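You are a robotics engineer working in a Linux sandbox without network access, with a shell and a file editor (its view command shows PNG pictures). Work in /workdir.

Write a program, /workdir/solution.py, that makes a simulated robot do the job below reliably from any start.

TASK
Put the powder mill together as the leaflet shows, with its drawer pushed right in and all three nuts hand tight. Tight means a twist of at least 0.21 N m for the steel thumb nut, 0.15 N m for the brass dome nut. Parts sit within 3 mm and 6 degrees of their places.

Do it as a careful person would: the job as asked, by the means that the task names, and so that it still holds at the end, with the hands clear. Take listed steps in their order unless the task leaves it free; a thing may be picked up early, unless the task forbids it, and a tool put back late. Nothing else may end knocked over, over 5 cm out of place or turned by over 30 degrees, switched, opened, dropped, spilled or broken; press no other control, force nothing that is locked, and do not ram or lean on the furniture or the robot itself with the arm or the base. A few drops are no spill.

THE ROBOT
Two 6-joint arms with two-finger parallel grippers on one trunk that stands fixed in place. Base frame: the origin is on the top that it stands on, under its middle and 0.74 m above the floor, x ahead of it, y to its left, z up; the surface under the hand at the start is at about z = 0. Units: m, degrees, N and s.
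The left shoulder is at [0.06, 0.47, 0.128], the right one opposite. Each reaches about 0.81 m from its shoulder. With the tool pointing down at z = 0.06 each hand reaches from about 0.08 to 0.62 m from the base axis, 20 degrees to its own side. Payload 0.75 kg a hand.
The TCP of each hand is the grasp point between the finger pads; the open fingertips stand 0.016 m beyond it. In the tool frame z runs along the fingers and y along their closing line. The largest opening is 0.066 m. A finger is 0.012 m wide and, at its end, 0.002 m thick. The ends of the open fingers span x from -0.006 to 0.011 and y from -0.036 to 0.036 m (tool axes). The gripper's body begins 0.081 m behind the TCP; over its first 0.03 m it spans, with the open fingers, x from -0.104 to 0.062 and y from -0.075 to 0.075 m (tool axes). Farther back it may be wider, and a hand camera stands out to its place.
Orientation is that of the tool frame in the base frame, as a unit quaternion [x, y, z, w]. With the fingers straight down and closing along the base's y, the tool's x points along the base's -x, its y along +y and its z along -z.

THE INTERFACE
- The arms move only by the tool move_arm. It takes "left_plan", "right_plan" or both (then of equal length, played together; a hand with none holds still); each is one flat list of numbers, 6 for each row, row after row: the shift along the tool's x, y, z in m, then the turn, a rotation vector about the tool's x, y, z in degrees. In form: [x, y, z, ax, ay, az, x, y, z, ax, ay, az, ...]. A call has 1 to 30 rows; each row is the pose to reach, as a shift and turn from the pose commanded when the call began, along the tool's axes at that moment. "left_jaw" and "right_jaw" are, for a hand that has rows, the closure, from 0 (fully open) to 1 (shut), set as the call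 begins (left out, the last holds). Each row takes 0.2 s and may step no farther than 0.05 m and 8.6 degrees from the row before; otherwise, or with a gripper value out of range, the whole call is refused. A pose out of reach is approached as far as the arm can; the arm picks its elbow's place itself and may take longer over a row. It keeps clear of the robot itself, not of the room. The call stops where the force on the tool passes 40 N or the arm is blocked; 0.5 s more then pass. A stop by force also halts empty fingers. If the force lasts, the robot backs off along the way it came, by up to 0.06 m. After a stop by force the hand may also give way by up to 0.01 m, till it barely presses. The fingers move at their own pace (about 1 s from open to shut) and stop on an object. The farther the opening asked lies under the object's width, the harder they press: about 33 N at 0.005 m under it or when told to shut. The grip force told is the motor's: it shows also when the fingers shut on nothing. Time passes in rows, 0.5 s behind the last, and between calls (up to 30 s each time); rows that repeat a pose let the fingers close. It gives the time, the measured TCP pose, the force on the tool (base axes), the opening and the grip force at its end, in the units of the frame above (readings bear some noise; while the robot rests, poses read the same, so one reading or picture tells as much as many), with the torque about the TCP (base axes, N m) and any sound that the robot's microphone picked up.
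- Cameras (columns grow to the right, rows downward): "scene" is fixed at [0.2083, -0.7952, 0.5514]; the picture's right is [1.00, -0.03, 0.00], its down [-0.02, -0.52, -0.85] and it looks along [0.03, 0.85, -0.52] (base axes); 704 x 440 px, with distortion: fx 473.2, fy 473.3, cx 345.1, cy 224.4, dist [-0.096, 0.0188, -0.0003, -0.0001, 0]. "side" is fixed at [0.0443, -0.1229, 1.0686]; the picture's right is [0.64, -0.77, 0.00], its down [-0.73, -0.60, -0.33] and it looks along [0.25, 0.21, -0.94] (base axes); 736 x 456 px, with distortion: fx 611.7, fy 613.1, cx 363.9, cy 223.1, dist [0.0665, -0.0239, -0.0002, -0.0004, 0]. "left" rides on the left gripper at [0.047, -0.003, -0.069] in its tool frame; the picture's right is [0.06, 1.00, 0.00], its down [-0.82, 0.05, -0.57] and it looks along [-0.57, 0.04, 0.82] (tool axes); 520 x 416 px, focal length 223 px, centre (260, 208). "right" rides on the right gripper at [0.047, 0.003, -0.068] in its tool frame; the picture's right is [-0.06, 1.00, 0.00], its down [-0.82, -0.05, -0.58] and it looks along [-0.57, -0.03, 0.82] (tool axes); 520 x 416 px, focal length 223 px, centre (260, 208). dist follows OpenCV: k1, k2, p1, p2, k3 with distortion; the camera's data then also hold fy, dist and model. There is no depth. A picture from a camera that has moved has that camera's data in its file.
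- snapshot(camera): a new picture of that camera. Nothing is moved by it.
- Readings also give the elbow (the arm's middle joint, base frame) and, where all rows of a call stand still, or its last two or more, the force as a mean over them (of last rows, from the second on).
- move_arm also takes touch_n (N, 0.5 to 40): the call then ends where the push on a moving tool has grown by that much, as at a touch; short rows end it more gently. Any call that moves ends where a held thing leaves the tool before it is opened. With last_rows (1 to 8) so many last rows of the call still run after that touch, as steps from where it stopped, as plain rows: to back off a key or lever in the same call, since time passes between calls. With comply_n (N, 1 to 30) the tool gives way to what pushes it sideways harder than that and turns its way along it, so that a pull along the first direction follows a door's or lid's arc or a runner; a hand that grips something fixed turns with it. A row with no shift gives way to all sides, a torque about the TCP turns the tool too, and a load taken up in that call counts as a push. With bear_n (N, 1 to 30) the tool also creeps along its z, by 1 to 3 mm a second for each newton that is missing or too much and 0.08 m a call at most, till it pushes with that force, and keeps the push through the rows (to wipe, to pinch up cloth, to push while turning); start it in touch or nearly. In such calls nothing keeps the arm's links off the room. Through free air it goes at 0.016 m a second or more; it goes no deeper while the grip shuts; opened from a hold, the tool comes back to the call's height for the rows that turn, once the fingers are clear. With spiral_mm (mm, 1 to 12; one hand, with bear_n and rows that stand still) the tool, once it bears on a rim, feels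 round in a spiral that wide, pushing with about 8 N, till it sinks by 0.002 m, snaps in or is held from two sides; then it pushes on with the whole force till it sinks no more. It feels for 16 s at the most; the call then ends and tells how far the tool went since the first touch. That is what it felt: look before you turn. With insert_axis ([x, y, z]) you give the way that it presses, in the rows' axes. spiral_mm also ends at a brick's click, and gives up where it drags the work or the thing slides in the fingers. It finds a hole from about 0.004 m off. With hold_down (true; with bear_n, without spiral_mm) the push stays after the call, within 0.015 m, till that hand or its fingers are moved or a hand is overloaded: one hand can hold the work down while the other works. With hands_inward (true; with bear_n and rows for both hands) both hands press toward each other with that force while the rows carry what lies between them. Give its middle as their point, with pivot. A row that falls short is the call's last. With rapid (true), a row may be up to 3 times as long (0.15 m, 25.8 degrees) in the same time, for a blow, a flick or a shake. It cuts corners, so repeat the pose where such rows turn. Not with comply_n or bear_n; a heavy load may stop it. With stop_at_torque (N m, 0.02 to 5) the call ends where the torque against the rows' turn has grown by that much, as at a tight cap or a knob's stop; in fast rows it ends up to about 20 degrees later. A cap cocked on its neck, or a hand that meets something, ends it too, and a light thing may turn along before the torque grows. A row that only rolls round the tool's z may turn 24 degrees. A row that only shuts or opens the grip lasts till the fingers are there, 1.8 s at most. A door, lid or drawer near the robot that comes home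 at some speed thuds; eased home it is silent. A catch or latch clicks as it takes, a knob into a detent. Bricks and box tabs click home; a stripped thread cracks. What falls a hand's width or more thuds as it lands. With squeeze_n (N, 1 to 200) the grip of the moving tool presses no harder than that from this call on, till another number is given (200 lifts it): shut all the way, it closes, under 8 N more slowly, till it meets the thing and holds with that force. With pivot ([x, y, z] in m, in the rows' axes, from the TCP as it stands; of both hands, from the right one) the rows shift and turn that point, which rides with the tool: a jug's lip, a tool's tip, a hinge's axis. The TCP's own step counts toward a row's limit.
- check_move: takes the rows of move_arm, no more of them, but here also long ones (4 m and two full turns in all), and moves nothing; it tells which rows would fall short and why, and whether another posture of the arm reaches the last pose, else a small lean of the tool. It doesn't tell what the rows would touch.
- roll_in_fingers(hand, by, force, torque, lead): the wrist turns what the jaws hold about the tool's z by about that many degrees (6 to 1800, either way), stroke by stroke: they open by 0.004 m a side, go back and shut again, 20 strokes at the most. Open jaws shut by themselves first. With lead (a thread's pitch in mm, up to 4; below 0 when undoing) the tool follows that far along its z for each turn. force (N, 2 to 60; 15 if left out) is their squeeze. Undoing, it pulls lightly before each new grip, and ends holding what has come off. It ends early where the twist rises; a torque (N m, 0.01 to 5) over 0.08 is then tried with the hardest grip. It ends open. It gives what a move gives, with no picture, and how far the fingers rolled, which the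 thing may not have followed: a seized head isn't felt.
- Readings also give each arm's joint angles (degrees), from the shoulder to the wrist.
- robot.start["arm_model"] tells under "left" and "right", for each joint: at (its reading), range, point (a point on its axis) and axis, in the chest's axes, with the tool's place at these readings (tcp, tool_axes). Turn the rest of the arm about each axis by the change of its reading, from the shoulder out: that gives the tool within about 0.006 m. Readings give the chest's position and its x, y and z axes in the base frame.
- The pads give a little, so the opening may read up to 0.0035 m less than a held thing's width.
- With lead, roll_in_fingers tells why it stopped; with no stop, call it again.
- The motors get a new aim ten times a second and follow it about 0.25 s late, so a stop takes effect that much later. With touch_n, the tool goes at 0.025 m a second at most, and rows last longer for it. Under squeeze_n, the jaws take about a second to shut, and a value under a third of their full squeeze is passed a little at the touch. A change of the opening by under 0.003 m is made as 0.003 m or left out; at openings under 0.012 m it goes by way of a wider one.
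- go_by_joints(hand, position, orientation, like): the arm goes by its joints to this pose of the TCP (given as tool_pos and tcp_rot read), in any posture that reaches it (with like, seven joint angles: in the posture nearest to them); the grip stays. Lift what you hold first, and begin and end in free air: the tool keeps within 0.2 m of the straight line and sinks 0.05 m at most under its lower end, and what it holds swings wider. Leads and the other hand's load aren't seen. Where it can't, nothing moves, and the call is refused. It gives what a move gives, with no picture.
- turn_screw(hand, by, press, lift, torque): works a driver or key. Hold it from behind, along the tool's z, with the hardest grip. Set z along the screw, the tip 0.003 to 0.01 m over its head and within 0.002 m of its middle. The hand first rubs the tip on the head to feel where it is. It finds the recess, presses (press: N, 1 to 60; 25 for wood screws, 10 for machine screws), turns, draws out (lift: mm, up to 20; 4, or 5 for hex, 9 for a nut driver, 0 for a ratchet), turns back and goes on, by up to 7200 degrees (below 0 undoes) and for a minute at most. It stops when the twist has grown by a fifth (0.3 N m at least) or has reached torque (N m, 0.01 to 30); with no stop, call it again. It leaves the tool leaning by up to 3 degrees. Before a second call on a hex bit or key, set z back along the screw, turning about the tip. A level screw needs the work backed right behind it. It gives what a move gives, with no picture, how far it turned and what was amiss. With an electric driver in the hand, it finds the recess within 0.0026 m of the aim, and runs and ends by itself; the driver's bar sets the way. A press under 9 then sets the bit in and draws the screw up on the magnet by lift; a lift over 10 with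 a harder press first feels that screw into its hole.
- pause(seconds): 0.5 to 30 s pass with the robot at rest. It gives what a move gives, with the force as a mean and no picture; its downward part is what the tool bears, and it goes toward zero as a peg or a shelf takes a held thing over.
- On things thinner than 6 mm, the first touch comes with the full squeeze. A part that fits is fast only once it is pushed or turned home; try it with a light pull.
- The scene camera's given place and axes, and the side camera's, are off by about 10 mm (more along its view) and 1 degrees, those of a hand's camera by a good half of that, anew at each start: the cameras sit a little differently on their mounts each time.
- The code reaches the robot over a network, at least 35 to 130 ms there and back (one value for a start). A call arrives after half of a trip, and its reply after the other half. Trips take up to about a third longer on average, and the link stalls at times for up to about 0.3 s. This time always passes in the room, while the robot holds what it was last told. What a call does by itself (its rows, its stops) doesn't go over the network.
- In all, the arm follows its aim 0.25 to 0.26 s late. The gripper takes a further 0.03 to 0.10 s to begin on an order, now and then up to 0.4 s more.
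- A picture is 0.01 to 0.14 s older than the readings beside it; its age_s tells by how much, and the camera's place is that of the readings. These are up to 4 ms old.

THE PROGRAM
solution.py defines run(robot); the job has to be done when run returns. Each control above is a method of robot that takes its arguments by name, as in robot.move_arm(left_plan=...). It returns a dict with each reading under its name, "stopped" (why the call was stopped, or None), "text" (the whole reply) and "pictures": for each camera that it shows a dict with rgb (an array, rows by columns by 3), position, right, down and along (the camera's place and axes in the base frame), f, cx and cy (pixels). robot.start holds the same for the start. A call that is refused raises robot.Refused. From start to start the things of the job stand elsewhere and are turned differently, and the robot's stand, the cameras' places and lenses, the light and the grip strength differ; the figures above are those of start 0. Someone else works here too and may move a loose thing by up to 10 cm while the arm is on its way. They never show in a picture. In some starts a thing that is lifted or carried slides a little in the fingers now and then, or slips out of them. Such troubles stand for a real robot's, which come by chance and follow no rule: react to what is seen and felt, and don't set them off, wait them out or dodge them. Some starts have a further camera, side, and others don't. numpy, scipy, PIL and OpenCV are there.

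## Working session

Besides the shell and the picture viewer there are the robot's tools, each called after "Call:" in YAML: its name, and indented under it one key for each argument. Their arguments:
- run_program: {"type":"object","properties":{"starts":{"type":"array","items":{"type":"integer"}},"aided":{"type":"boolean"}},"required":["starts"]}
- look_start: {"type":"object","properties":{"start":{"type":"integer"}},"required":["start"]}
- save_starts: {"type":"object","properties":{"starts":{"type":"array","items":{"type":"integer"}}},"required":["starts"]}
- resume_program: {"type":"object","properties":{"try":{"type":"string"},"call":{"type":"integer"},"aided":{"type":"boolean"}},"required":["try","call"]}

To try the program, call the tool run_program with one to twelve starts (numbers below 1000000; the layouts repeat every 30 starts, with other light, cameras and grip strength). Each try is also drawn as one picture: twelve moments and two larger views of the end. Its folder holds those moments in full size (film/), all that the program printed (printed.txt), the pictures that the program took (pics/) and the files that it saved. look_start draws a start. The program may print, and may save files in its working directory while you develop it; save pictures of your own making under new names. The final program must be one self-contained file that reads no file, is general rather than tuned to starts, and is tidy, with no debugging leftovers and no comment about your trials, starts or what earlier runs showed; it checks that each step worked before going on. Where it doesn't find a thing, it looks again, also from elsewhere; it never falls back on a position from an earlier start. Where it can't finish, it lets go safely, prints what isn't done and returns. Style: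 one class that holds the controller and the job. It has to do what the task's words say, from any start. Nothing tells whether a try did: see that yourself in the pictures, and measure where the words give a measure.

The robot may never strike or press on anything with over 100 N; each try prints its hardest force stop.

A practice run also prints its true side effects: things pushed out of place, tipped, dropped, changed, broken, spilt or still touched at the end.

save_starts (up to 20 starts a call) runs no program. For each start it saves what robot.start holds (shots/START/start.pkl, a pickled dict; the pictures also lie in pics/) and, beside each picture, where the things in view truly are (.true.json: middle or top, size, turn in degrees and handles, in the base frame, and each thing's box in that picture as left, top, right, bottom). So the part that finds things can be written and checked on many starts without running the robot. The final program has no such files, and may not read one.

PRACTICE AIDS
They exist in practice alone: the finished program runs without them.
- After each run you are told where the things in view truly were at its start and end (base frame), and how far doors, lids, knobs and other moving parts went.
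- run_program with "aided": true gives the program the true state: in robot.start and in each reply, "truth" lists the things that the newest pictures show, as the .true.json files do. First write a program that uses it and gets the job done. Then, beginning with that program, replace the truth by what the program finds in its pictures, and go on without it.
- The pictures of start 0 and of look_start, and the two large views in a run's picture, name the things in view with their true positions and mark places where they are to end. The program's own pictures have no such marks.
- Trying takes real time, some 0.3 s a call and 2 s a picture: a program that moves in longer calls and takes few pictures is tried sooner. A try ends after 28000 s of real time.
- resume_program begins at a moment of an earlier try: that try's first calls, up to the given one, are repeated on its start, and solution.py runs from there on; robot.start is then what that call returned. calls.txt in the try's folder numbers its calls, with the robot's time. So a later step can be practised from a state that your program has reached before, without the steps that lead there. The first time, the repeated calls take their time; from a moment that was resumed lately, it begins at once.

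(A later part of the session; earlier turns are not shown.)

```bash
cd /workdir; cat src/37_find.py src/65_survey.py; cat dev/dn7.py; cat dev/t20.py
```

```text
# ---------------------------------------------------------------------------- finding things

def look_of(level, turns, *tints):
    """How a thing looks from above.

    level is the height of its clearest outline, in mm, and turns are the ways it may point. The
    tints tell by how much its first solids are lighter, redder and yellower than the bench.
    """
    return Record(rest=np.eye(4), level=level * MM, band=0.5 * MM, turns=turns, tints=np.float32(tints))


BRASS, STEEL = (-0.5, 0.24, 0.68), (0.15, 0.03, 0.01)
WALNUT, BEECH = (-0.35, 0.31, 0.22), (-0.25, 0.24, 0.35)
LOOKS = {
    'mill': look_of(61.8, range(-24, 25, 4), WALNUT, WALNUT),
    'leaflet': look_of(0, range(-27, 28, 2), (0.35, 0.06, 0.08)),
    'stand': look_of(20, range(-45, 45, 5), BEECH),
    'drawer': look_of(33, range(0, 360, 5), BEECH, (-0.45, 0.2, 0.5)),
    'ring burr': look_of(22, (0,), STEEL),
    'spindle': look_of(35, (0,), STEEL),
    'hopper': look_of(54, (0,), BRASS),
    'bridge bar': look_of(12, range(0, 180, 3), (-0.4, -0.25, 0.18)),
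    'thumb nut': look_of(14, (0,), STEEL),
    'collar': look_of(18, (0,), (0.25, 0.07, 0.09)),
    'crank': look_of(10, range(0, 360, 4), (-0.4, 0.6, 0.07), (-0.4, 0.6, 0.07)),
    'dome nut': look_of(12, (0,), BRASS),
}
SKY = Record(focal=6000, centre=np.full(2, 750), free=np.ones((1500, 1500), np.uint8),
             camera=shift(z=2) @ turn('z', 90) @ turn('x', 180))
TO_TINT = np.float32([[1 / 3, 1, 0], [1 / 3, -1, 1], [1 / 3, 0, -1]])
WORK_AREA = np.s_[80:420, 50:790]


def outline(kind, pose):
    """Points on the edges that a thing shows from above, and their normals as a map has them."""
    points, normals = visible_edges(SKY, SHAPES[kind], inverse(SKY.camera) @ pose)
    return apply(pose, points), doubled(normals)


def tipped_looks(kind):
    """How a part looks in each of the ways in which it can lie after a fall."""
    for rest in tipped_rests(kind):
        yield Record(rest=rest, level=np.median(outline(kind, rest)[0][:, 2]), band=10 * MM,
                     turns=range(0, 360, 4), tints=LOOKS[kind].tints)


def overhead(picture, level):
    """A picture laid on the bench map at a height: its edges, its tint and each cell's weight."""
    lens = np.diag([picture.focal, picture.focal, 1.0])
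    lens[:2, 2] = picture.centre
    x, y = MAP_CORNER + CELL / 2
    warp = lens @ inverse(picture.camera)[:3] @ [[0, CELL, x], [CELL, 0, y], [0, 0, level], [0, 0, 1]]
    rays = np.dstack([*np.indices(picture.free.shape)[::-1], np.ones(picture.free.shape)]) @ inverse(lens).T
    steep = np.maximum(-rays @ picture.camera[2, :3] / np.linalg.norm(rays, axis=2), 0)
    height = max(picture.camera[2, 3] - level, 0.1)
    light = cv2.GaussianBlur(picture.light, (0, 0), 0.3 * CELL * picture.focal / height)
    flags = cv2.WARP_INVERSE_MAP | cv2.INTER_LINEAR
    laid, weight = (cv2.warpPerspective(image, warp, MAP_SIZE[::-1], flags=flags)
                    for image in (np.sqrt(light), np.float32(picture.free * steep ** 4 * 0.3 / height)))
    tint = cv2.transform(cv2.log(laid + 8), TO_TINT.T)
    bench = tint[WORK_AREA][weight[WORK_AREA] > 0.1]
    return direction_field(laid), tint - (np.median(bench[::5], axis=0) if len(bench) else 0), weight


def likeness(tint, wanted):
    """How near the tints of a map are to the wanted one, from 0 to 1."""
    scale = np.float32([0.6, 0.06, 0.06]) + np.float32([0, 0.3, 0.3]) * np.abs(wanted)
    return np.exp(-0.5 * np.square(tint - wanted) @ scale ** -2)


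def template_mean(layer, points, values):
    """For each cell: the mean of a map at these offsets, each taken times its value."""
    index = (points[:, :2] / CELL).round().astype(int)
    half = np.abs(index).max()
    kernel = np.zeros((2 * half + 1,) * 2, np.float32)
    np.add.at(kernel, tuple((index + half).T), values / len(points))
    return cv2.filter2D(layer, -1, kernel, borderType=cv2.BORDER_CONSTANT)


def match_map(kind, look, pictures):
    """For each cell of the bench map: how well a kind of thing fits there, and at which turn."""
    layers, total = 0, 0.15
    for picture in pictures:
        field, tint, weight = overhead(picture, look.level)
        layers = layers + weight * np.stack([*cv2.split(field), *(likeness(tint, t) for t in look.tints)])
        total = total + weight
    layers = layers / total
    faces = [np.unique((apply(look.rest, np.vstack(solid.skin)) * [1, 1, 0]).round(3), axis=0)
             for solid in SHAPES[kind].solids]
    best, turns = np.zeros(MAP_SIZE), np.zeros(MAP_SIZE)
    for angle in look.turns:
        spin = turn('z', angle)
        points, normals = outline(kind, spin @ look.rest)
        level = np.abs(points[:, 2] - look.level) < look.band
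        edges = sum(template_mean(layers[k], points[level], normals[level, k]) for k in (0, 1))
        colours = [template_mean(layer, apply(spin, face), 1) for layer, face in zip(layers[2:], faces)]
        score = (edges + 0.2) * np.sqrt(np.maximum(np.mean(colours, axis=0), 0))
        turns[score > best] = angle
        best = np.maximum(best, score)
    return best, turns


def best_matches(score, turns, count, apart):
    """The poses and scores of the best few places of a match map within the work area."""
    left = np.zeros(MAP_SIZE)
    left[WORK_AREA] = score[WORK_AREA]
    for _ in range(count):
        cell = np.unravel_index(left.argmax(), MAP_SIZE)
        yield shift(*(MAP_CORNER + CELL * (np.array(cell) + 0.5))) @ turn('z', turns[cell]), left[cell]
        cv2.circle(left, (int(cell[1]), int(cell[0])), int(apart / CELL), 0, -1)


def verify(kind, pose, doubt, pictures, random):
    """How well a shape's edges agree with the best views of a place, and the pose they suggest."""
    views = [(picture, inverse(picture.camera) @ pose) for picture in pictures]
    views = [(picture, seen, *visible_edges(picture, SHAPES[kind], seen)) for picture, seen in views]
    total, score, step = 10.0, 0.0, np.zeros(6)
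    for picture, seen, points, normals in sorted(views, key=lambda view: -len(view[2]))[:4]:
        if len(points) >= 12:
            best = search_pose(picture, seen, doubt, points, normals, random)
            agreement = edge_agreement(picture, picture.field, seen, best[None], points, normals)[0]
            total += len(points)
            score += len(points) * agreement
            step += len(points) * best
    return score / total, pose @ twist(step / total)


def knob_first(pose, pictures):
    """A drawer's pose or its reverse, whichever has the yellower spot where the knob belongs."""
    poses = pose, pose @ turn('z', 180)
    ends = cells(np.array([apply(each, KNOB.point) for each in poses]))
    views = (overhead(picture, KNOB.point[2]) for picture in pictures)
    yellow, total = np.sum([(tint[ends][:, 2] * weight[ends], weight[ends]) for _, tint, weight in views], 0)
    return poses[np.argmax(yellow / (total + 0.02))]


def candidates(kind, look, count, pictures, random):
    """The likeliest poses of a kind of thing, each with a score, by its look and its edges.

    The outline of a part on its side leaves open which way it points.
    """
    size, tipped = np.ptp(SHAPES[kind].skin, axis=0).max(), tilt(look.rest) > 0
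    error = max(2.5, 0.02 * size / MM, 0.16 * tipped * look.level / MM)
    rocking = (2, 4, 4, 9) if tipped else (0, 0, 0, 2.5 * (len(look.turns) > 1))
    doubt = spread_of(look.rest, spread(error, error, *rocking))
    for place, match in best_matches(*match_map(kind, look, pictures), count, max(0.02, size / 4)):
        for angle in range(0, 360, 45) if tipped else (0,):
            agreement, pose = verify(kind, place @ turn('z', angle) @ look.rest, doubt, pictures, random)
            if kind == 'drawer':
                pose = knob_first(pose, pictures)
            yield max(match, 0.4 * tipped) * agreement ** 2, pose


def clutter_map(pictures, known):
    """The height of whatever doesn't look like the bench and lies outside the known cells.

    Nothing is taken to stand lower than 0.05 m, and broad things as rising steeply beyond that.
    """
    odd, total = 0, 0.03
    for picture in pictures:
        _, tint, weight = overhead(picture, 0.01)
        odd, total = odd + weight * (1 - likeness(tint / 1.6, np.zeros(3))), total + weight
    found = np.uint8((odd / total > 0.22) & ~known)
    found[:cells(np.array([0.1, 0]))[0]] = 0
    found = cv2.morphologyEx(found, cv2.MORPH_OPEN, disc(6 * MM))
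    found = cv2.morphologyEx(found, cv2.MORPH_CLOSE, disc(12 * MM))
    depth = cv2.distanceTransform(found, cv2.DIST_L2, 3) * CELL
    return found * np.clip(2.7 * depth, 0.05, 0.24)
    # ------------------------------------------------------------------ looking over the bench

    def tour(self):
        """Pictures of the whole bench by both hands, each time from somewhat different places.

        Where a second look hasn't helped, the hands also go farther out.
        """
        ahead, aside, spin = self.random.uniform(-1, 1, 3) * [0.02, 0.02, 10]
        pictures = []
        for arm in sorted(self.arms, key=lambda arm: -abs(arm.joints[0])):
            for x, y, z, inward, lean in VIEWS + FAR_VIEWS * (self.mishaps > 1 and 'mill' in self.things):
                view = shift(x + ahead, arm.side * y + aside, z) @ turn('z', spin - arm.side * inward)
                self.travel(arm, self.within_reach(arm, view @ turn('y', -lean) @ DOWN), OPENING)
                pictures.append(self.look(arm))
        return pictures

    def cover(self, pictures, things):
        """Blanks things in pictures, so that a search doesn't mistake them for something else."""
        for picture, thing in itertools.product(pictures, things):
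            pose = inverse(picture.camera) @ self.pose(thing)
            for solid in thing.shape.solids:
                blank(picture.free, picture, apply(pose, np.vstack(solid.skin)[::7]))

    def locate(self, names, pictures):
        """Gives each of these things the place that suits it best. Returns those not seen.

        The part that a hand last went for may have fallen over.
        """
        kinds, places = [kind_of(name) for name in names], []
        looks = [(kind, LOOKS[kind]) for kind in dict.fromkeys(kinds) if kind != 'spindle']
        if self.sought in names:
            self.upset.add(kind_of(self.sought))
            looks += [(kind_of(self.sought), look) for look in tipped_looks(kind_of(self.sought))]
        for kind, look in looks:
            for score, pose in candidates(kind, look, 4 if tilt(look.rest) else 10, pictures, self.random):
                middle = apply(pose, SHAPES[kind].skin.mean(0))[:2]
                near = [place for place in places if np.linalg.norm(place.at - middle) < 0.018]
                if not near:
                    places.append(Record(at=middle, scores={}, poses={}))
                place = near[0] if near else places[-1]
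                if score > place.scores.get(kind, 0) and not self.clutter[cells(middle)]:
                    place.scores[kind], place.poses[kind] = score, pose
        table = np.array([[place.scores.get(kind, 0) for place in places] for kind in kinds])
        missing = list(names)
        for row, column in zip(*linear_sum_assignment(table, maximize=True)):
            if table[row, column] > 0.08:
                self.add_thing(names[row], kinds[row], places[column].poses[kinds[row]])
                missing.remove(names[row])
        return missing

    def calibrate(self, pictures):
        """Finds the mill, and from it the errors of both arms."""
        state, cov = self.state.copy(), self.cov.copy()
        for pose, _ in best_matches(*match_map('mill', LOOKS['mill'], pictures), 3, 0.02):
            mill = self.add_thing('mill', 'mill', pose, spread(15, 15, 0, 0, 0, 4))
            fitted = []
            for picture in pictures:
                self.age_slack(picture)
                fitted += [picture.arm.name] if self.find(mill, picture, 0.4) else []
            if len(fitted) >= 6 and all(fitted.count(name) >= 2 for name in SIDES):
                break
            self.state, self.cov = state.copy(), cov.copy()
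            del self.things['mill']
        else:
            raise Mishap('not seen: the mill')
        for picture in pictures:
            self.age_slack(picture)
            self.find(mill, picture)
            picture.camera = self.pose(picture.arm.camera, picture)

    def spindle_stand(self):
        """The pose of the spindle in its stand."""
        x, y, _ = self.pose(self.things['stand'])[:3, 3]
        return shift(x, y, 7.5 * MM) @ turn('z', heading(self.pose(self.things['mill'])) + 90)

    def survey(self):
        """Finds the mill, the leaflets, the parts and whatever else stands on the bench."""
        pictures = self.tour()
        if 'mill' not in self.things:
            self.calibrate(pictures)
        leaflets = candidates('leaflet', LOOKS['leaflet'], 4, pictures, self.random)
        for number, (score, pose) in enumerate(leaflets):
            if score > 0.22:
                self.add_thing(f'leaflet {number}', 'leaflet', pose)
        self.cover(pictures, [thing for thing in self.things.values()
                              if thing.kind in ('trunk', 'mill', 'leaflet')])
        missing = self.locate(['stand', *LOOSE_PARTS], pictures)
        if missing:
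            raise Mishap('not seen: ' + ', '.join(missing))
        self.add_thing('spindle', 'spindle', self.spindle_stand())
        self.cover(pictures, self.things.values())
        self.clutter = clutter_map(pictures, cv2.dilate(self.relief(), disc(0.025)) > 0)

    def search(self):
        """Looks over the bench again for the parts that aren't in the mill yet."""
        names = [part.name for part in self.loose_parts()] if 'spindle' in self.things else []
        if not names:
            return
        pictures, spindle = self.tour(), self.things['spindle']
        if self.sought == 'spindle':
            doubt, stands = spread(1.5, 1.5, 0, 1, 1, 0), [self.spindle_stand(), self.seat('spindle')]
            fits = [verify('spindle', pose, doubt, pictures, self.random)[0] for pose in stands]
            self.attach(spindle, None, stands[np.argmax(fits)])
            names += ['spindle'] * bool(max(fits) < 0.4)
        self.cover(pictures, [thing for name, thing in self.things.items() if name not in names])
        self.locate(names, pictures)

from dn5 import *
body=lathe((0, 12.2, 0), (13, 12.2, 0), (13, 9.3, 0), (16.6, 8.5, 0), (19.7, 6.2, 0),(21.4, 3.4, 0), (22, 0, 0))
for n in(24,40): SHAPES[f'k{n}']=shape(body,hole(3.8,0,0,0),*(line((12.2*np.cos(a),12.2*np.sin(a),1),(12.2*np.cos(a),12.2*np.sin(a),12)) for a in np.arange(n)*2*np.pi/n))
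ways=around(1,0,.2)[0][:,:2]
def one(s):
    run,n,name,tt,bt=s; d,p=pic(run,n); p.camera=d['cam']; kind=kind_of(name); pose=d['cam']@d['poses'][name][1]; rnd=np.random.default_rng(1)
    middle=shift(*apply(pose,SHAPES[kind].skin.mean(0))[:2]+rnd.normal(0,.002,2)); out=[]
    for k,P in(('k24',[p]),('k40',[p])):
      out.append([max(verify(k,middle@turn('z',a)@rest,spread_of(rest,spread(3,3,.5,1,1,7)),P,rnd)[0] for a in range(0,360,20 if tilt(rest) else 120)) for rest in [np.eye(4),*tipped_rests(kind)]])
    lab=cv2.connectedComponents(np.uint8(p.light[...,1]>2.5*p.light[...,2]))[1]; px=project(p,apply(inverse(p.camera)@middle,SHAPES[kind].skin)).astype(int); l=lab[px[:,1],px[:,0]]
    blob=np.argwhere(lab==np.bincount(l[l>0]).argmax())[:,::-1]
    def mis(pose):
        e=(blob@ways.T).max(0)-(project(p,apply(inverse(p.camera)@pose,SHAPES[kind].skin))@ways.T).max(0); return np.linalg.norm(np.fft.rfft(e)[2:])*2**.5/len(ways)
    out.append([min(mis(middle@turn('z',a)@rest) for a in range(0,360,10 if tilt(rest) else 360)) for rest in [np.eye(4),*tipped_rests(kind)]])
    return np.round(np.float64(out),2).tolist()
if __name__=='__main__':
    S=[s for s in S if s[2]=='dome nut']; S=[s for k,s in enumerate(S) if s[3]>20 or k%6==0]
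    for s,r in zip(S,Pool(2).map(one,S)): print(s[0],s[1],s[3],*r)
TRUE={v:k for k,v in NAMES.items()}
class Full(Dev):
    done=0
    def steps(s): return [(t,s.logged(t,f)) for t,f in super().steps()[s.done:UNTIL]]
    def logged(s,t,f):
        def g():
            try: f()
            except (Mishap,s.robot.Refused) as m: print(f'!! #{s.robot.n} {t}: {m}'); raise
        return g
    def tr(s,name):
        """true pose of a part in the true mill frame"""
        T=[truepose(t) if abs(t['tilt'])<60 else None for t in s.robot.truth or [] if t['name']==TRUE.get(kind_of(name))]
        if not hasattr(s,'M'):
            for t in s.robot.truth or []:
                if t['name']=='burr spindle' and t['foot_top_z'][0]<.01: s.M=shift(*t['centre'][:2])@turn('z',t['yaw']+90)@shift(-.04,-.275)
        if not T or not hasattr(s,'M') or name not in s.things: return '-'
        e=inverse(s.pose(s.things['mill']))@s.pose(s.things[name]); L=[t for t in s.robot.truth if t['name']==TRUE[kind_of(name)]]
        t=min(L,key=lambda t:np.linalg.norm((inverse(s.M)@truepose(t))[:3,3]-e[:3,3])); P=inverse(s.M)@truepose(t)
        return f'true {np.round(P[:3,3]*1000,1)} y{heading(P):.0f} t{t["tilt"]} est {np.round(e[:3,3]*1000,1)} y{heading(e):.0f} t{tilt(e):.1f}'
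    def attempt(s,title,step):
        print('=====',title,'#',s.robot.n,flush=True); r=super().attempt(title,step)
        if r and title!='let go':
            s.done+=1; s.flush(); s.checkpoint(f'{s.done:02d}')
        return r
    def look(s,arm):
        p=super().look(arm); s.tr('spindle'); return p
    def take(s,part,g):
        print(f' take {part.name} {g.arm.name} pinch {g.hold.point*1000} cost {g.cost:.1f}+{g.take:.1f}+{g.put:.1f}'); super().take(part,g); print('  taken w',g.arm.width,s.tr(part.name))
    def check_load(s,arm,*a):
        try: super().check_load(arm,*a)
        finally:
            if arm.load: print('     load',s.tr(arm.load.name),'w',arm.width)
    def press(s,arm,*a,**k):
        r=super().press(arm,*a,**k); print(f'  press left {r*1000:.1f} F',s.robot.last[arm.name+'_force'],'off',np.round(s.offset(arm.load,a[0])*U,1)); return r
    def confirm(s,arm,part,seat):
        try: super().confirm(arm,part,seat)
        finally: print('  CONFIRM',part.name,s.tr(part.name))
    def twist_felt(s,arm,reply):
        r=super().twist_felt(arm,reply); print(f'    twist {r:.2f} wound {s.wound(arm):.0f} w {arm.width} tcp',np.round(apply(inverse(s.pose(s.things["mill"])),s.pose(arm)[:3,3])*1000,1)); return r
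    def draw_up(s,arm,nut,idle):
        r=super().draw_up(arm,nut,idle); print(f'  DRAWN {np.round(r,2)} idle {idle:.2f}'); return r
    def grip_nut(s,arm,name,*a):
        super().grip_nut(arm,name,*a); print('   regrip w',arm.width,s.tr(name))
    def sink_back(s,arm,name,h):
        n=s.robot.n; z=s.pose(arm)[2,3]; super().sink_back(arm,name,h)
        if s.robot.n>n: print(f'   SINK {s.robot.n-n} by {(z-s.pose(arm)[2,3])*1000:.1f} F',arm.force)
    def locate(s,names,pics):
        r=super().locate(names,pics); print(' located',*[f'{n}{np.round(s.pose(s.things[n])[:2,3]*1000)}' for n in names if n not in r],'missing',r); return r
    def settle(s,arm,goal,*a,**k):
        n=s.robot.n; super().settle(arm,goal,*a,**k); p=a[1] if len(a)>1 else k.get('point',np.zeros(3))
        print(f'    settle {s.robot.n-n} err',np.round((apply(s.pose(arm),p)-apply(goal,p))*1000,1),'rot %.1f elbow %.0f %.1f'%(np.linalg.norm(untwist(inverse(goal)@s.pose(arm))[3:]),arm.joints[2],arm.elbow_trim))
    def crank_direction(s,arm):
        r=super().crank_direction(arm); print(f'  CRANK {r:.1f}',s.tr('crank')); return r
    lags=[]
    def drive(s,arm,path,width=None,free=True):
        j0=arm.joints; super().drive(arm,path,width,free); s.lags.append(dict(n=s.robot.n,arm=arm.name,j0=j0,goal=path[-1],prev=path[-2] if len(path)>1 else j0,aim=arm.aim,j1=arm.joints,free=free,load=arm.load and arm.load.name,lag=arm.trim,et=arm.elbow_trim))
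    def checkpoint(s,tag):
        super().checkpoint(tag); pickle.dump(s.lags,open('lags.pkl','wb'))
    def let_go(s,arm):
        print('  let go',arm.load.name,'w',arm.width); return super().let_go(arm)
def run(robot): guarded(Full(robot),Full.run)
class Lose(Full):
    todo={'thumb nut 1','dome nut'}
    def steps(s): return [(t,(lambda:None) if t in('tighten the thumb nut 2',) else f) for t,f in super().steps()]
    def tighten(s,name):
        if name in s.todo:
            s.todo=s.todo-{name}; h=s.offset(s.things[name],s.seat(name))[2]; arm=s.reach_nut(name,h); s.grip_nut(arm,name,h)
            s.rise(arm,.045); s.slide(arm,shift(-.03,arm.side*.13,0)@s.pose(arm)); s.slide(arm,shift(z=-.1)@s.pose(arm)); s.set_jaws(arm,.05); s.rise(arm,.12); print('!! lost',name)
        return super().tighten(name)
    def search(s):
        super().search()
        if s.sought: p=s.pose(s.things[s.sought]); print('  FOUND',s.sought,np.round(apply(p,s.things[s.sought].shape.skin.mean(0))*1000),'tilt %.0f'%tilt(p),'TRUE',s.robot.seen.get(TRUE[kind_of(s.sought)]))
        s.checkpoint(f'{s.done:02d}m{s.mishaps}')
    def look(s,arm):
        p=super().look(arm); d={}
        for t in s.robot.truth or []: d.setdefault(t['name'],[]).append((t['centre'],t['yaw'],t['tilt']))
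        s.robot.seen.update(d); return p
def run(robot): guarded(Lose(robot),Lose.run)
```

```bash
cd /workdir; cat src/40_state.py src/50_motion.py
```

```text
# ---------------------------------------------------------------------------- the job

ARM_DOUBT = block_diag(spread(1.5, 1.5, 2, 0.3, 0.3, 0.3), np.diag([1.5, 1.5, 1.5, 2.5, 2, 1.5]) ** 2)
SLACK_DOUBT = np.diag([0.1, 0.12, 0.12, 0.2, 0.2, 0.2]) ** 2
MOUNT_DOUBT = spread(5.5, 5.5, 10, 0.5, 0.5, 0.5)
FIT_DOUBT = spread(0.15, 0.15, 0.2, 0.1, 0.1, 0.1)
FIXED = np.zeros((6, 6))

# A view is the left TCP's place, its turn toward the middle and its lean; the right one mirrors it.
VIEWS = ((0.27, 0.1, 0.28, 90, 0), (0.37, 0.2, 0.28, 90, 0), (0.32, 0.3, 0.28, 0, 8),
         (0.24, 0.22, 0.28, -35, 0), (0.16, 0.2, 0.28, 0, 0), (0.28, 0.45, 0.28, 80, 0))
FAR_VIEWS = ((0.47, 0.46, 0.305, 90, 0), (0.43, 0.28, 0.305, 80, 0))


class MillAssembly:
    """The controller and the job."""

    def __init__(self, robot):
        self.robot = robot
        self.random = np.random.default_rng(0)
        self.state = np.zeros(0)
        self.cov = np.zeros((0, 0))
        self.things = {}
        self.mishaps = 0
        self.sought = None
        self.upset = set()
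        self.clutter = np.zeros(MAP_SIZE, np.float32)
        self.arms = [Record(name=name, side=side, parent=None, anchor=None, load=None,
                            slot=self.new_slot(block_diag(ARM_DOUBT, SLACK_DOUBT)),
                            trim=np.zeros((2, 6)), elbow_trim=0, watcher=None)
                     for name, side in SIDES.items()]
        self.read(robot.start)
        for arm in self.arms:
            arm.aim = arm.fitted_at = arm.joints
            mount = (inverse(arm_links(arm.side, arm.joints)[2])
                     @ camera_pose(robot.start['pictures'][arm.name]))
            arm.camera = Record(parent=arm, anchor=mount, slot=self.new_slot(MOUNT_DOUBT))
        self.add_thing('trunk', 'trunk', np.eye(4))

    # ------------------------------------------------------------------ what is where

    def new_slot(self, covariance):
        start = len(self.state)
        self.state = np.r_[self.state, np.zeros(len(covariance))]
        self.cov = block_diag(self.cov, covariance)
        return np.arange(start, len(self.state))

    def add_thing(self, name, kind, pose, doubt=FIXED):
        thing = self.things.get(name) or Record(name=name, kind=kind, shape=SHAPES[kind],
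                                                slot=self.new_slot(FIXED))
        self.things[name] = thing
        self.attach(thing, None, pose, doubt)
        return thing

    def attach(self, thing, parent, pose, doubt=FIXED):
        """Forgets where a thing was: it is now at this pose, and moves with that parent."""
        thing.parent = parent
        thing.anchor = pose if parent is None else inverse(self.pose(parent)) @ pose
        self.state[thing.slot] = 0
        self.cov[thing.slot, :] = self.cov[:, thing.slot] = 0
        self.cov[np.ix_(thing.slot, thing.slot)] = doubt

    def tool(self, arm, joints, state=None):
        """Where the TCP truly is at these joint readings."""
        base, offset, slack = (self.state if state is None else state)[arm.slot].reshape(3, 6)
        foot = shoulder(arm.side)
        return (shift(*foot) @ twist(base) @ shift(*-foot)
                @ arm_links(arm.side, joints + offset + slack)[2])

    def joints_for(self, arm, tool):
        """The joint readings at which the TCP truly is at this pose."""
        base, offset, slack = self.state[arm.slot].reshape(3, 6)
        foot = shoulder(arm.side)
        upright = shift(*foot) @ inverse(twist(base)) @ shift(*-foot)
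        return arm_joints(arm.side, upright @ tool) - offset - slack

    def pose(self, item, picture=None, state=None):
        """The pose of a hand, a camera or a thing, now or when a picture was taken."""
        state = self.state if state is None else state
        if item.anchor is None:
            return self.tool(item, picture.joints[item.name] if picture else item.joints, state)
        local = item.anchor @ twist(state[item.slot])
        return local if item.parent is None else self.pose(item.parent, picture, state) @ local

    def in_view(self, thing, picture, state):
        """A thing's pose in the camera, and how its twist changes with the state."""
        def seen(values):
            return (inverse(self.pose(picture.arm.camera, picture, values))
                    @ self.pose(thing, picture, values))

        pose, slopes = seen(state), np.zeros((6, len(state)))
        back, chains = inverse(pose), [set(), set()]
        for chain, item in zip(chains, (thing, picture.arm.camera)):
            while item is not None:
                chain.update(item.slot)
                item = item.parent
        for k in chains[0] ^ chains[1]:
            nudged = state.copy()
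            nudged[k] += 1e-5
            change = (back @ seen(nudged)) / 1e-5
            slopes[:, k] = *change[:3, 3], *np.degrees([change[2, 1], change[0, 2], change[1, 0]])
        return pose, slopes

    def scene(self, picture, without):
        """The shapes and poses, in the camera's frame, of all things but one."""
        to_camera = inverse(self.pose(picture.arm.camera, picture))
        return [(thing.shape, to_camera @ self.pose(thing, picture))
                for thing in self.things.values() if thing is not without]

    def fit(self, thing, picture, moved):
        """Lays the edges of a thing, which may have moved by a covariance, on a picture.

        Returns the state that this suggests, and how well the edges then agree. A mere glimpse
        of the mill isn't used, as it would mislead the arms.
        """
        fewest = 60 if thing.name == 'mill' else 12
        others, state, cov = self.scene(picture, thing), self.state, self.cov.copy()
        cov[np.ix_(thing.slot, thing.slot)] += moved
        pose, slopes = self.in_view(thing, picture, state)
        points, normals = visible_edges(picture, thing.shape, pose, others)
        if len(points) < fewest:
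            return Record(agreement=-1)
        guess = pose @ twist(search_pose(picture, pose, slopes @ cov @ slopes.T + FIT_DOUBT,
                                         points, normals, self.random))
        for reach in (3, 2.5, 2, 1.5):
            points, normals = visible_edges(picture, thing.shape, guess, others)
            if len(points) < fewest:
                return Record(agreement=-1)
            information, pull = edge_evidence(picture, guess, points, normals, reach)
            pose, slopes = self.in_view(thing, picture, state)
            miss = untwist(inverse(guess) @ pose) + slopes @ (self.state - state)
            link = cov @ slopes.T
            doubt = slopes @ link + FIT_DOUBT
            blend = inverse(np.eye(6) + information @ doubt)
            push = blend @ (pull - information @ miss)
            state = self.state + link @ push
            guess = guess @ twist(miss + doubt @ push)
        agreement = edge_agreement(picture, picture.field, guess, np.zeros((1, 6)), points, normals)[0]
        surprise = np.sqrt(push @ doubt @ push)
        cov -= link @ blend @ information @ link.T
        return Record(state=state, cov=(cov + cov.T) / 2, agreement=agreement * (surprise < 6))

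    def find(self, thing, picture, least=0.3, moved=FIXED, scales=(1,)):
        """Corrects the state by a thing's edges in a picture. Returns whether they were found.

        Each wider scale of how the thing has moved is believed only if it fits clearly better.
        """
        best = None
        for rank, scale in enumerate(scales):
            fit = self.fit(thing, picture, scale ** 2 * moved)
            if fit.agreement - 0.1 * rank > least:
                best, least = fit, fit.agreement - 0.1 * rank
            if least > 0.65:
                break
        if best:
            self.state, self.cov = best.state, best.cov
        return best is not None

    def snapshot(self, arm):
        shot = self.robot.snapshot(camera=arm.name)['pictures'][arm.name]
        picture = develop(shot)
        picture.arm, picture.width = arm, arm.width
        picture.joints = {each.name: each.joints for each in self.arms}
        picture.joints[arm.name] = arm_joints(arm.side, camera_pose(shot) @ inverse(arm.camera.anchor))
        return picture

    def mask_hands(self, picture):
        """Blanks in a picture the fingers beside its camera, and the other hand."""
        camera = picture.arm.camera
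        to_camera = inverse(camera.anchor @ twist(self.state[camera.slot]))
        for side in (1, -1):
            finger, root = (finger_hull(picture.width, side, (start, 72)) for start in (0, 54))
            for hull in (np.vstack([finger, [-0.04, side * picture.width / 2, -0.09]]),
                         np.vstack([root, root + [0, 0.1 * side, 0], [-0.04, 0.15 * side, -0.09]])):
                pixels = project(picture, apply(to_camera, hull)).round().astype(np.int32)
                cv2.fillConvexPoly(picture.free, cv2.convexHull(pixels), 0)
        other = self.other(picture.arm)
        to_camera = inverse(self.pose(camera, picture)) @ self.pose(other, picture)
        for hull in [*(finger_hull(other.width, side, (0, 95)) for side in (1, -1)), GRIPPER_BODY]:
            blank(picture.free, picture, apply(to_camera, hull))
        picture.free = cv2.erode(picture.free, np.ones((5, 5), np.uint8))

    def calibrate_mount(self, arm):
        """Finds the camera's place from the open fingers, and checks it with the fingers half shut."""
        def picture_at(width):
            self.set_jaws(arm, width)
            return self.snapshot(arm)

        def proven(fit):
            pose = inverse(arm.camera.anchor @ twist(fit.state[arm.camera.slot]))
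            edges = visible_edges(half, finger_edges(half.width), pose)
            return edge_agreement(half, half.field, pose, np.zeros((1, 6)), *edges)[0] > 0.5

        wide, half = picture_at(OPENING), picture_at(OPENING / 2)
        fingers = Record(name='fingers', shape=finger_edges(wide.width), parent=arm,
                         anchor=np.eye(4), slot=self.new_slot(FIXED))
        fits = [self.fit(fingers, wide, FIXED) for _ in range(8)]
        fits = [fit for fit in fits if fit.agreement > 0.5 and proven(fit)]
        if not fits:
            self.rise(arm, 0.01)
            raise Mishap(f'the {arm.name} fingers are not seen')
        best = max(fits, key=lambda fit: fit.agreement)
        self.state, self.cov = best.state, best.cov

    def age_slack(self, picture):
        """What was learnt of the slack in the joints fades as the arm moves on."""
        arm = picture.arm
        kept = np.exp(-np.abs(picture.joints[arm.name] - arm.fitted_at).sum() / 80 - 0.02)
        arm.fitted_at, slot = picture.joints[arm.name], arm.slot[12:]
        self.state[slot] *= kept
        self.cov[slot, :] *= kept
        self.cov[:, slot] *= kept
        self.cov[np.ix_(slot, slot)] += (1 - kept ** 2) * SLACK_DOUBT

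    def look(self, arm):
        """A new picture from a hand's camera, already used to locate that hand by the mill."""
        picture = self.snapshot(arm)
        self.mask_hands(picture)
        self.age_slack(picture)
        if 'mill' in self.things:
            self.find(self.things['mill'], picture)
        picture.camera = self.pose(arm.camera, picture)
        return picture

    # ------------------------------------------------------------------ moving

    def read(self, reply):
        """Takes in a reply; the TCP's position refines the joint angles, which are rounded."""
        for arm in self.arms:
            rounded = np.delete(reply[arm.name + '_joint angles'], 2)
            arm.joints = joints_toward(lambda joints: arm_links(arm.side, joints)[2][:3, 3], rounded,
                                       reply[arm.name + '_tool_pos'], np.full(6, 0.03), 0.12 * MM)
            arm.width, arm.force = reply[arm.name + '_gripper_width'], reply[arm.name + '_force']
        return reply

    def send(self, arm, aims, width=None):
        """Plays joint aims as rows of move_arm, in calls that turn the tool by less than half a turn."""
        aims = subdivide(arm.side, [arm.aim, *aims], 0.048, 8.3)[1:]
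        jaw = {} if width is None else {arm.name + '_jaw': float(np.clip(1 - width / OPENING, 0, 1))}
        for start in range(0, len(aims), 21):
            batch = aims[start:start + 21]
            back = inverse(arm_links(arm.side, arm.aim)[2])
            rows = np.ravel([untwist(back @ arm_links(arm.side, aim)[2]) for aim in batch])
            reply = self.read(self.robot.move_arm(**{arm.name + '_plan': rows.tolist()}, **jaw))
            arm.aim = batch[-1]
            if arm.load and arm.width < min(0.6 * arm.hold.width, arm.hold.width - 4 * MM):
                self.lose_load(arm)
            if reply['stopped'] or any('reach' in key for key in reply):
                raise Mishap(f'the {arm.name} arm fell short: {reply["stopped"] or "out of reach"}')

    def lag(self, arm, joints):
        """The lag of an arm's joints, as trimmed so far. A nearly straight elbow strays the most."""
        stray = arm.elbow_trim * (joints[2] < STEADY_BEND)
        return joint_lag(arm.side, joints) + arm.trim + [0, 0, stray, 0, 0, 0]

    def drive(self, arm, path, width=None, free=True):
        """Goes through joint waypoints, aiming past each by the lag that friction causes.

        In free air, that lag is trimmed by where the arm comes to rest.
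        """
        start = last = arm.joints
        lag, way, aims = self.relaxed(arm) - start, np.zeros(6), []
        for goal in subdivide(arm.side, [start, *path], 0.04, 7.5)[1:]:
            moving = np.abs(goal - last) > 0.06
            way = np.where(moving, np.sign(goal - last), way)
            lag = np.where(moving, np.where(way < 0, *self.lag(arm, goal)), lag)
            last = np.where(moving, goal, last)
            aims.append(last + lag)
        self.send(arm, aims, width)
        if free:
            short = last - arm.joints
            arm.trim = np.clip(arm.trim + 0.25 * short * [way < 0, way > 0], -0.3, 0.3)
            arm.elbow_trim = np.clip(arm.elbow_trim + 0.5 * short[2], -2.5, 2.5) * (last[2] < STEADY_BEND)

    def straight(self, arm, start, end, stride):
        """Joint waypoints along the straight line between two poses of the tool."""
        step = untwist(inverse(start) @ end)
        count = int(max(np.linalg.norm(step[:3]) / stride, np.linalg.norm(step[3:]) / 5)) + 1
        return [self.joints_for(arm, start @ twist(step * (k + 1) / count)) for k in range(count)]

    def slide(self, arm, goal, stride=0.012, **options):
        """Moves the tool in a straight line, as far as the arm reaches."""
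        path = list(itertools.takewhile(lambda joints: in_range(joints, 1),
                                        self.straight(arm, self.pose(arm), goal, stride)))
        if path:
            self.drive(arm, path, **options)

    def within_reach(self, arm, tool):
        """A pose of the tool, leant about its pads toward the shoulder if the elbow is too straight."""
        x, y, _ = tool[:3, 3] - shoulder(arm.side)
        pivot = shift(*apply(tool, PAD[:3, 3])) @ turn('z', np.degrees(np.arctan2(y, x)))
        for lean in np.arange(0, 25, 0.5):
            leant = pivot @ turn('y', -lean) @ inverse(pivot) @ tool
            if self.joints_for(arm, leant)[2] > EASY_BEND:
                break
        return leant

    def rise(self, arm, height):
        """Raises an empty hand."""
        self.slide(arm, self.within_reach(arm, shift(z=height) @ self.pose(arm)))

    def creep(self, arm, goal, point, **options):
        """Takes a point of the tool's frame to its place in a pose.

        A short way is gone with the elbow still, as its friction would spoil the aim.
        """
        way = apply(goal, point) - apply(self.pose(arm), point)
        joints = joints_toward(lambda joints: apply(self.tool(arm, joints), point), arm.joints,
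                               apply(goal, point), FINE_JOINTS, 0.4 * MM)
        if np.linalg.norm(untwist(inverse(goal) @ self.tool(arm, joints))[3:]) < 2:
            count = 2 + int(np.linalg.norm(way) / 0.003)
            self.drive(arm, np.linspace(arm.joints, joints, count)[1:], **options)
        else:
            self.slide(arm, goal, 3 * MM, **options)

    def settle(self, arm, goal, tolerance=1 * MM, point=np.zeros(3), stride=0.012):
        """Slides to a pose, and creeps until a point of the tool's frame is near enough its place."""
        if gap(self.pose(arm), goal) > 5 * MM:
            self.slide(arm, goal, stride)
        for _ in range(4):
            error = apply(goal, point) - apply(self.pose(arm), point)
            if np.linalg.norm(error * [1, 1, 0.45]) < tolerance:
                break
            self.creep(arm, shift(z=-error[2] * (abs(error[2]) < 1.5 * tolerance)) @ goal, point)

    def relaxed(self, arm):
        """The aim that keeps the joints where they are, with no pull either way."""
        return arm.joints + self.lag(arm, arm.joints).mean(0)

    def set_jaws(self, arm, width):
        self.send(arm, [self.relaxed(arm)], width)

    def roll(self, arm, degrees, step=23.0, rest=0, **options):
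        """Turns the hand about its own axis, clockwise as seen from above. Returns the reply."""
        count = int(abs(degrees) / step) + 1
        rows = np.outer(np.minimum(np.arange(1, count + rest + 1) / count, 1), [0, 0, 0, 0, 0, degrees])
        reply = self.read(self.robot.move_arm(**{arm.name + '_plan': rows.ravel().tolist()}, **options))
        arm.aim = arm.aim - arm.side * degrees * np.eye(6)[5]
        if reply['stopped']:
            self.ease_off([arm])
        return reply

    def ease_off(self, arms):
        """Lets these arms rest where they are, and sends both aims anew, as any stop moves both."""
        for arm in arms:
            arm.aim = self.relaxed(arm)
        for arm in self.arms:
            tool = arm_links(arm.side, arm.aim)[2]
            self.read(self.robot.go_by_joints(
                hand=arm.name, position=tool[:3, 3].tolist(), like=np.insert(arm.aim, 2, 0).tolist(),
                orientation=Rotation.from_matrix(tool[:3, :3]).as_quat().tolist()))
```

```bash
cd /workdir; cat src/60_plan.py; cat dev/dn5.py; cat dev/pv0.py; cat dev/build.py; cat dev/summ.sh
```

```text
    # ------------------------------------------------------------------ planning

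    def other(self, arm):
        return self.arms[arm is self.arms[0]]

    def relief(self, without=None, hand=None):
        """The height map of all that stands on the bench, and of a hand above it."""
        clouds = [apply(self.pose(thing), thing.shape.skin) for thing in self.things.values()
                  if thing is not without and not any(arm.load is thing for arm in self.arms)]
        if hand:
            clouds.append(apply(self.pose(hand), gripper_points(hand.width)))
        points, relief = np.vstack(clouds), self.clutter.copy()
        np.maximum.at(relief, cells(points), points[:, 2].astype(np.float32))
        return relief

    def held(self, arm):
        """The pose of the load in the tool's frame."""
        return arm.load.anchor @ twist(self.state[arm.load.slot])

    def stations(self, arm, joints):
        """Joint waypoints above and around a pose, drawn toward the shoulder where need be."""
        moves = [shift(z=z) for z in (0.02, 0.05, 0.09, 0.14, 0.2, 0.27, 0.35)]
        moves += [turn('z', angle) @ shift(x=x, z=z) @ turn('z', -angle)
                  for angle in range(0, 360, 45) for x, z in ((0.05, 0.005), (0.11, 0.02), (0.08, 0.1))]
        for move in moves:
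            tool = move @ arm_links(arm.side, joints)[2]
            for _ in range(30):
                if arm_joints(arm.side, tool)[2] > EASY_BEND:
                    break
                tool[:2, 3] += 0.015 * (shoulder(arm.side) - tool[:3, 3])[:2]
            station = arm_joints(arm.side, tool)
            if in_range(station) and body_room(arm.side, station) > 0.015:
                yield station

    def route(self, arm, goal, width):
        """The shortest joint path to a goal that keeps the hand and its load off everything."""
        reliefs = grown(self.relief(hand=self.other(arm)))
        points = np.vstack([gripper_points(width), finger_points(arm.width)])
        if arm.load:
            points = np.vstack([points, apply(self.held(arm), arm.load.shape.skin[::7])])
        ends = [self.tool(arm, joints) for joints in (arm.joints, goal)]

        def free(joints, widest):
            tool = self.tool(arm, joints)
            margin = min(widest, *(0.3 * gap(tool, end) for end in ends))
            if margin < 1.5 * MARGINS[0]:
                return True
            moved = apply(tool, points)
            relief = reliefs[np.searchsorted(MARGINS, margin, side='right') - 1]
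            return np.all(moved[:, 2] - margin > relief[cells(moved)])

        stations = [*self.stations(arm, arm.joints), *self.stations(arm, goal)]
        for widest in MARGINS[:0:-1]:
            nodes = np.array([arm.joints, goal, *(joints for joints in stations if free(joints, widest))])
            tools = [self.tool(arm, joints) for joints in nodes]
            length = np.array([[gap(a, b) for a in tools] for b in tools]) + 0.03
            length += MM * np.abs(nodes[:, None] - nodes).max(2)
            checked = set()
            while (before := dijkstra(length, indices=0, return_predecessors=True)[1])[1] >= 0:
                path = [1]
                while path[0] != 0:
                    path.insert(0, before[path[0]])
                for a, b in set(zip(path, path[1:])) - checked:
                    steps = np.linspace(nodes[a], nodes[b], int(length[a, b] / 0.012) + 2)
                    if not all(free(joints, widest) for joints in self.random.permutation(steps)):
                        length[a, b] = length[b, a] = 0
                        break
                    checked.add((a, b))
                else:
                    return np.repeat(nodes[path[1:]], 2, axis=0)[:-1]
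        raise Mishap(f'the {arm.name} arm has no free way')

    def travel(self, arm, tool, width=None, alone=True):
        """Takes the tool to a pose over whatever is in the way; the other arm makes room."""
        if alone and abs(self.other(arm).joints[0]) > 8:
            self.park(self.other(arm))
        self.drive(arm, self.route(arm, self.joints_for(arm, tool), width or arm.width), width)

    def park(self, arm):
        rest = arm_joints(arm.side, shift(0.3, arm.side * SHOULDER[1], 0.28) @ DOWN)
        self.drive(arm, self.route(arm, rest, arm.width))

    def effort(self, arm, tool, lift, reliefs, points):
        """How awkward it is to come down by lift to this pose; infinite where it can't be done."""
        low, high = self.joints_for(arm, tool), self.joints_for(arm, shift(z=lift) @ tool)
        if not (in_range(low) and in_range(high)) or np.abs(high - low).max() > 60:
            return np.inf
        room = clearance(reliefs, apply(tool, points))
        cramped = max(0, 0.025 - body_room(arm.side, low)) if room else np.inf
        if cramped > 0.04:
            return np.inf
        glance = 180 - tilt(tool @ arm.camera.anchor)
        return (0.016 / room + 300 * cramped + max(0, 50 - high[2]) / 20 + max(0, glance - 45) / 15
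                + max(0, 25 - abs(low[4])) / 10 + abs(low[3]) / 100 + abs(low[5]) / 400)

    def grips(self, holds):
        """All the ways to hold a part by these pinches; after mishaps, chance has a say in their cost."""
        return [Record(arm=arm, hold=hold, grasp=grasp_pose(hold, flip, lean),
                       cost=hold.cost + abs(lean) / 20 + self.random.uniform(0, max(0, self.mishaps - 1)))
                for arm in self.arms for hold in holds for flip in hold.flips for lean in hold.leans]

    def easiest(self, grip, poses, lift, reliefs, opening):
        """The least effort of a grip at any of these poses of the part, and which pose that is."""
        points = gripper_points(opening(grip.hold))
        return min((self.effort(grip.arm, pose @ grip.grasp, lift, reliefs, points), k)
                   for k, pose in enumerate(poses))

    def rate_grips(self, part, seats, lift, holds):
        """The grips, each with its effort of taking the part and of coming down on the best seat."""
        reliefs, grips = grown(self.relief(without=part)), self.grips(holds)
        turns = HANDLING[part.kind].turns
        lying = [self.pose(part) @ turn('z', angle) for angle in turns]
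        for grip in grips:
            grip.take, which = self.easiest(grip, lying, 0.04, reliefs, gape)
            grip.turn = turns[which]
            grip.put, grip.seat = self.easiest(grip, seats, lift, reliefs, ajar) if seats else (0, None)
            grip.put += 2 * grip.hold.cost
        return grips

    def overturned(self, part):
        return part.kind in TIPS and tilt(self.pose(part)) > TIPS[part.kind][0] + 25

    def free_spots(self, part, origin):
        """Poses at which a part would stand well apart from everything, the nearest first.

        A part that is overturned can only be turned half way back in one grip.
        """
        relief = self.relief(without=part)
        relief[cells(apply(self.pose(self.things['mill']), DOORWAY))] = 1
        taken, turns = cv2.dilate(relief, disc(0.035)) > 0, HANDLING[part.kind].turns
        rests = [turn('z', angle) for angle in range(0, 360 // len(turns), 30)]
        if self.overturned(part):
            half_way = next(tipped_rests(part.kind))
            rests = [turn('z', angle) @ half_way for angle in range(0, 360, 60)]
        spots = [shift(x, y) @ rest for x in np.arange(0.14, 0.47, 0.04)
                 for y in np.arange(-0.44, 0.45, 0.04) for rest in rests]
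        return sorted((spot for spot in spots if not taken[cells(apply(spot, part.shape.skin[::5]))].any()),
                      key=lambda spot: np.linalg.norm(spot[:3, 3] - origin))

    def plan_relay(self, part, grips, onward=True):
        """The best grip and spot for moving a part on the bench, with the effort of going on."""
        def best_few(effort):
            usable = sorted((grip for grip in grips if effort(grip) < np.inf), key=effort)
            return [grip for arm in self.arms for grip in [grip for grip in usable if grip.arm is arm][:4]]

        def least(few, effort, poses, opening):
            options = [(*self.easiest(grip, poses, 0.04, reliefs, opening), grip) for grip in few]
            return min(((effort(grip) + there, k, grip) for there, k, grip in options),
                       key=lambda option: option[0], default=(np.inf, 0, None))

        def taking(grip):
            return grip.cost + grip.take

        def putting(grip):
            return grip.cost + grip.put

        reliefs, origin = grown(self.relief(without=part)), self.pose(part)[:3, 3]
        takers, putters, best = best_few(taking), best_few(putting), Record(cost=np.inf)
        if not (takers and putters):
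            return best
        floor = min(map(taking, takers)) + 0.8 + onward * (min(map(putting, putters)) + 0.8)
        turns = HANDLING[part.kind].turns
        for spot in self.free_spots(part, origin):
            way = 5 * np.linalg.norm(spot[:3, 3] - origin)
            if floor + way > best.cost:
                break
            poses = [spot @ turn('z', angle) for angle in turns[::1 + len(turns) // 20]]
            cost, which, grip = least(takers, taking, poses, ajar)
            if onward and cost < best.cost:
                cost += least(putters, putting, poses, gape)[0]
            if cost + way < best.cost:
                best = Record(cost=cost + way, grip=grip, spot=poses[which])
        return best

from dn4 import *
def twin(p):
    m=np.float32(p.light[...,1]>2.5*p.light[...,2]); q=develop(dict(rgb=np.dstack([m*60]*3),f=p.focal,cx=260,cy=208)); q.free=p.free; q.camera=p.camera; return q
def sil(p,pose):
    sk=SHAPES['dome nut'].skin; out=np.ones(p.free.shape,np.uint8)
    for part in(sk[sk[:,2]<.0121],sk[np.hypot(sk[:,0],sk[:,1])<.0099]): blank(out,p,apply(inverse(p.camera)@pose,part))
    return 1-out
def one(s):
    run,n,name,tt,bt=s; d,p=pic(run,n); p.camera=d['cam']; kind=kind_of(name); pose=d['cam']@d['poses'][name][1]; rnd=np.random.default_rng(1); q=twin(p)
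    middle=shift(*apply(pose,SHAPES[kind].skin.mean(0))[:2]+rnd.normal(0,.002,2)); out=[]
    for k,P in((kind,[q]),(kind,[p,q])):
      out.append([max(verify(k,middle@turn('z',a)@rest,spread_of(rest,spread(3,3,.5,1,1,7)),P,rnd)[0] for a in range(0,360,20 if tilt(rest) else 120)) for rest in [np.eye(4),*tipped_rests(kind)]])
    y=np.float32(p.light[...,1]>2.5*p.light[...,2]); c=project(p,apply(inverse(p.camera)@middle,np.array([0,0,.01]))).astype(int); Y=y[c[1]-45:c[1]+45,c[0]-45:c[0]+45]
    def iou(pose):
        T=np.float32(sil(p,pose))[c[1]-33:c[1]+33,c[0]-33:c[0]+33]; i=cv2.matchTemplate(Y,T,cv2.TM_CCORR).max(); return i/(Y.sum()+T.sum()-i)
    out.append([max(iou(middle@turn('z',a)@rest) for a in range(0,360,10 if tilt(rest) else 360)) for rest in [np.eye(4),*tipped_rests(kind)]])
    return np.round(np.float64(out),2).tolist()
if __name__=='__main__':
    S=[s for s in S if s[2]=='dome nut']; S=[s for k,s in enumerate(S) if s[3]>20 or k%6==0]
    for s,r in zip(S,Pool(2).map(one,S)): print(s[0],s[1],s[3],*r)
from off import *
def pic(run,n):
    d=pickle.load(open(f'../runs/{run}/ov/{n:04d}.pkl','rb')); p=develop(dict(rgb=d['rgb'],f=d['focal'],cx=260,cy=208)); p.free=np.unpackbits(d['free'])[:416*520].reshape(416,520); p.rgb=d['rgb']; return d,p
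def over(p,items,sc=1.5,box=None):
    x0,y0,x1,y1=box or (0,0,520,416); im=cv2.resize(p.rgb[y0:y1,x0:x1],None,fx=sc,fy=sc,interpolation=cv2.INTER_CUBIC)
    for k,(sh,M) in enumerate(items): dots(im,project(p,apply(M,visible_edges(p,sh,M,items[:k]+items[k+1:])[0]))-[x0,y0],sc,r=9)
    return im
if __name__=='__main__':
    d,p=pic('031_start43',95); M=d['poses']['mill'][1]; M0=M@inverse(twist(np.array([-4.7,-2.1,-4.8,-.1,.5,-.1])/U))
    b=(90,100,390,400); tile([over(p,[(SHAPES['mill'],m),(SHAPES['drawer'],m@shift(-.066,0,.0077))],2.6,b) for m in (M0,M)],2,'../tmp/a.png')
import glob,sys
src=''.join(open(f).read() for f in sorted(glob.glob('/workdir/src/[1-9]*.py')))
if len(sys.argv)>1 and sys.argv[1]!='final':
    src+='\n'+open('/workdir/dev/harness.py').read()+'\n'+open('/workdir/dev/'+sys.argv[1]+'.py').read()
    for a in sys.argv[2:]: src+='\n'+a+'\n'
compile(src,'solution.py','exec'); open('/workdir/solution.py','w').write(src); print(len(src.splitlines()),'lines')
for d in $1_*; do echo "== $d"; awk '/=====/{t=$0; sub(/===== /,"",t); sub(/ #.*/,"",t); gsub(/put in the |tighten the /,"",t); printf "%s", (s? " | " s:""); s=""; n=t} /press left/{if(n!~/drawer/) s=(s?s:n":")" "$3} /DRAWN/{x=$0; sub(/.*DRAWN /,"",x); sub(/ idle.*/,"",x); s=(s?s:"T "n":")" "x} END{print " | " s}' $d/log.txt; done
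```

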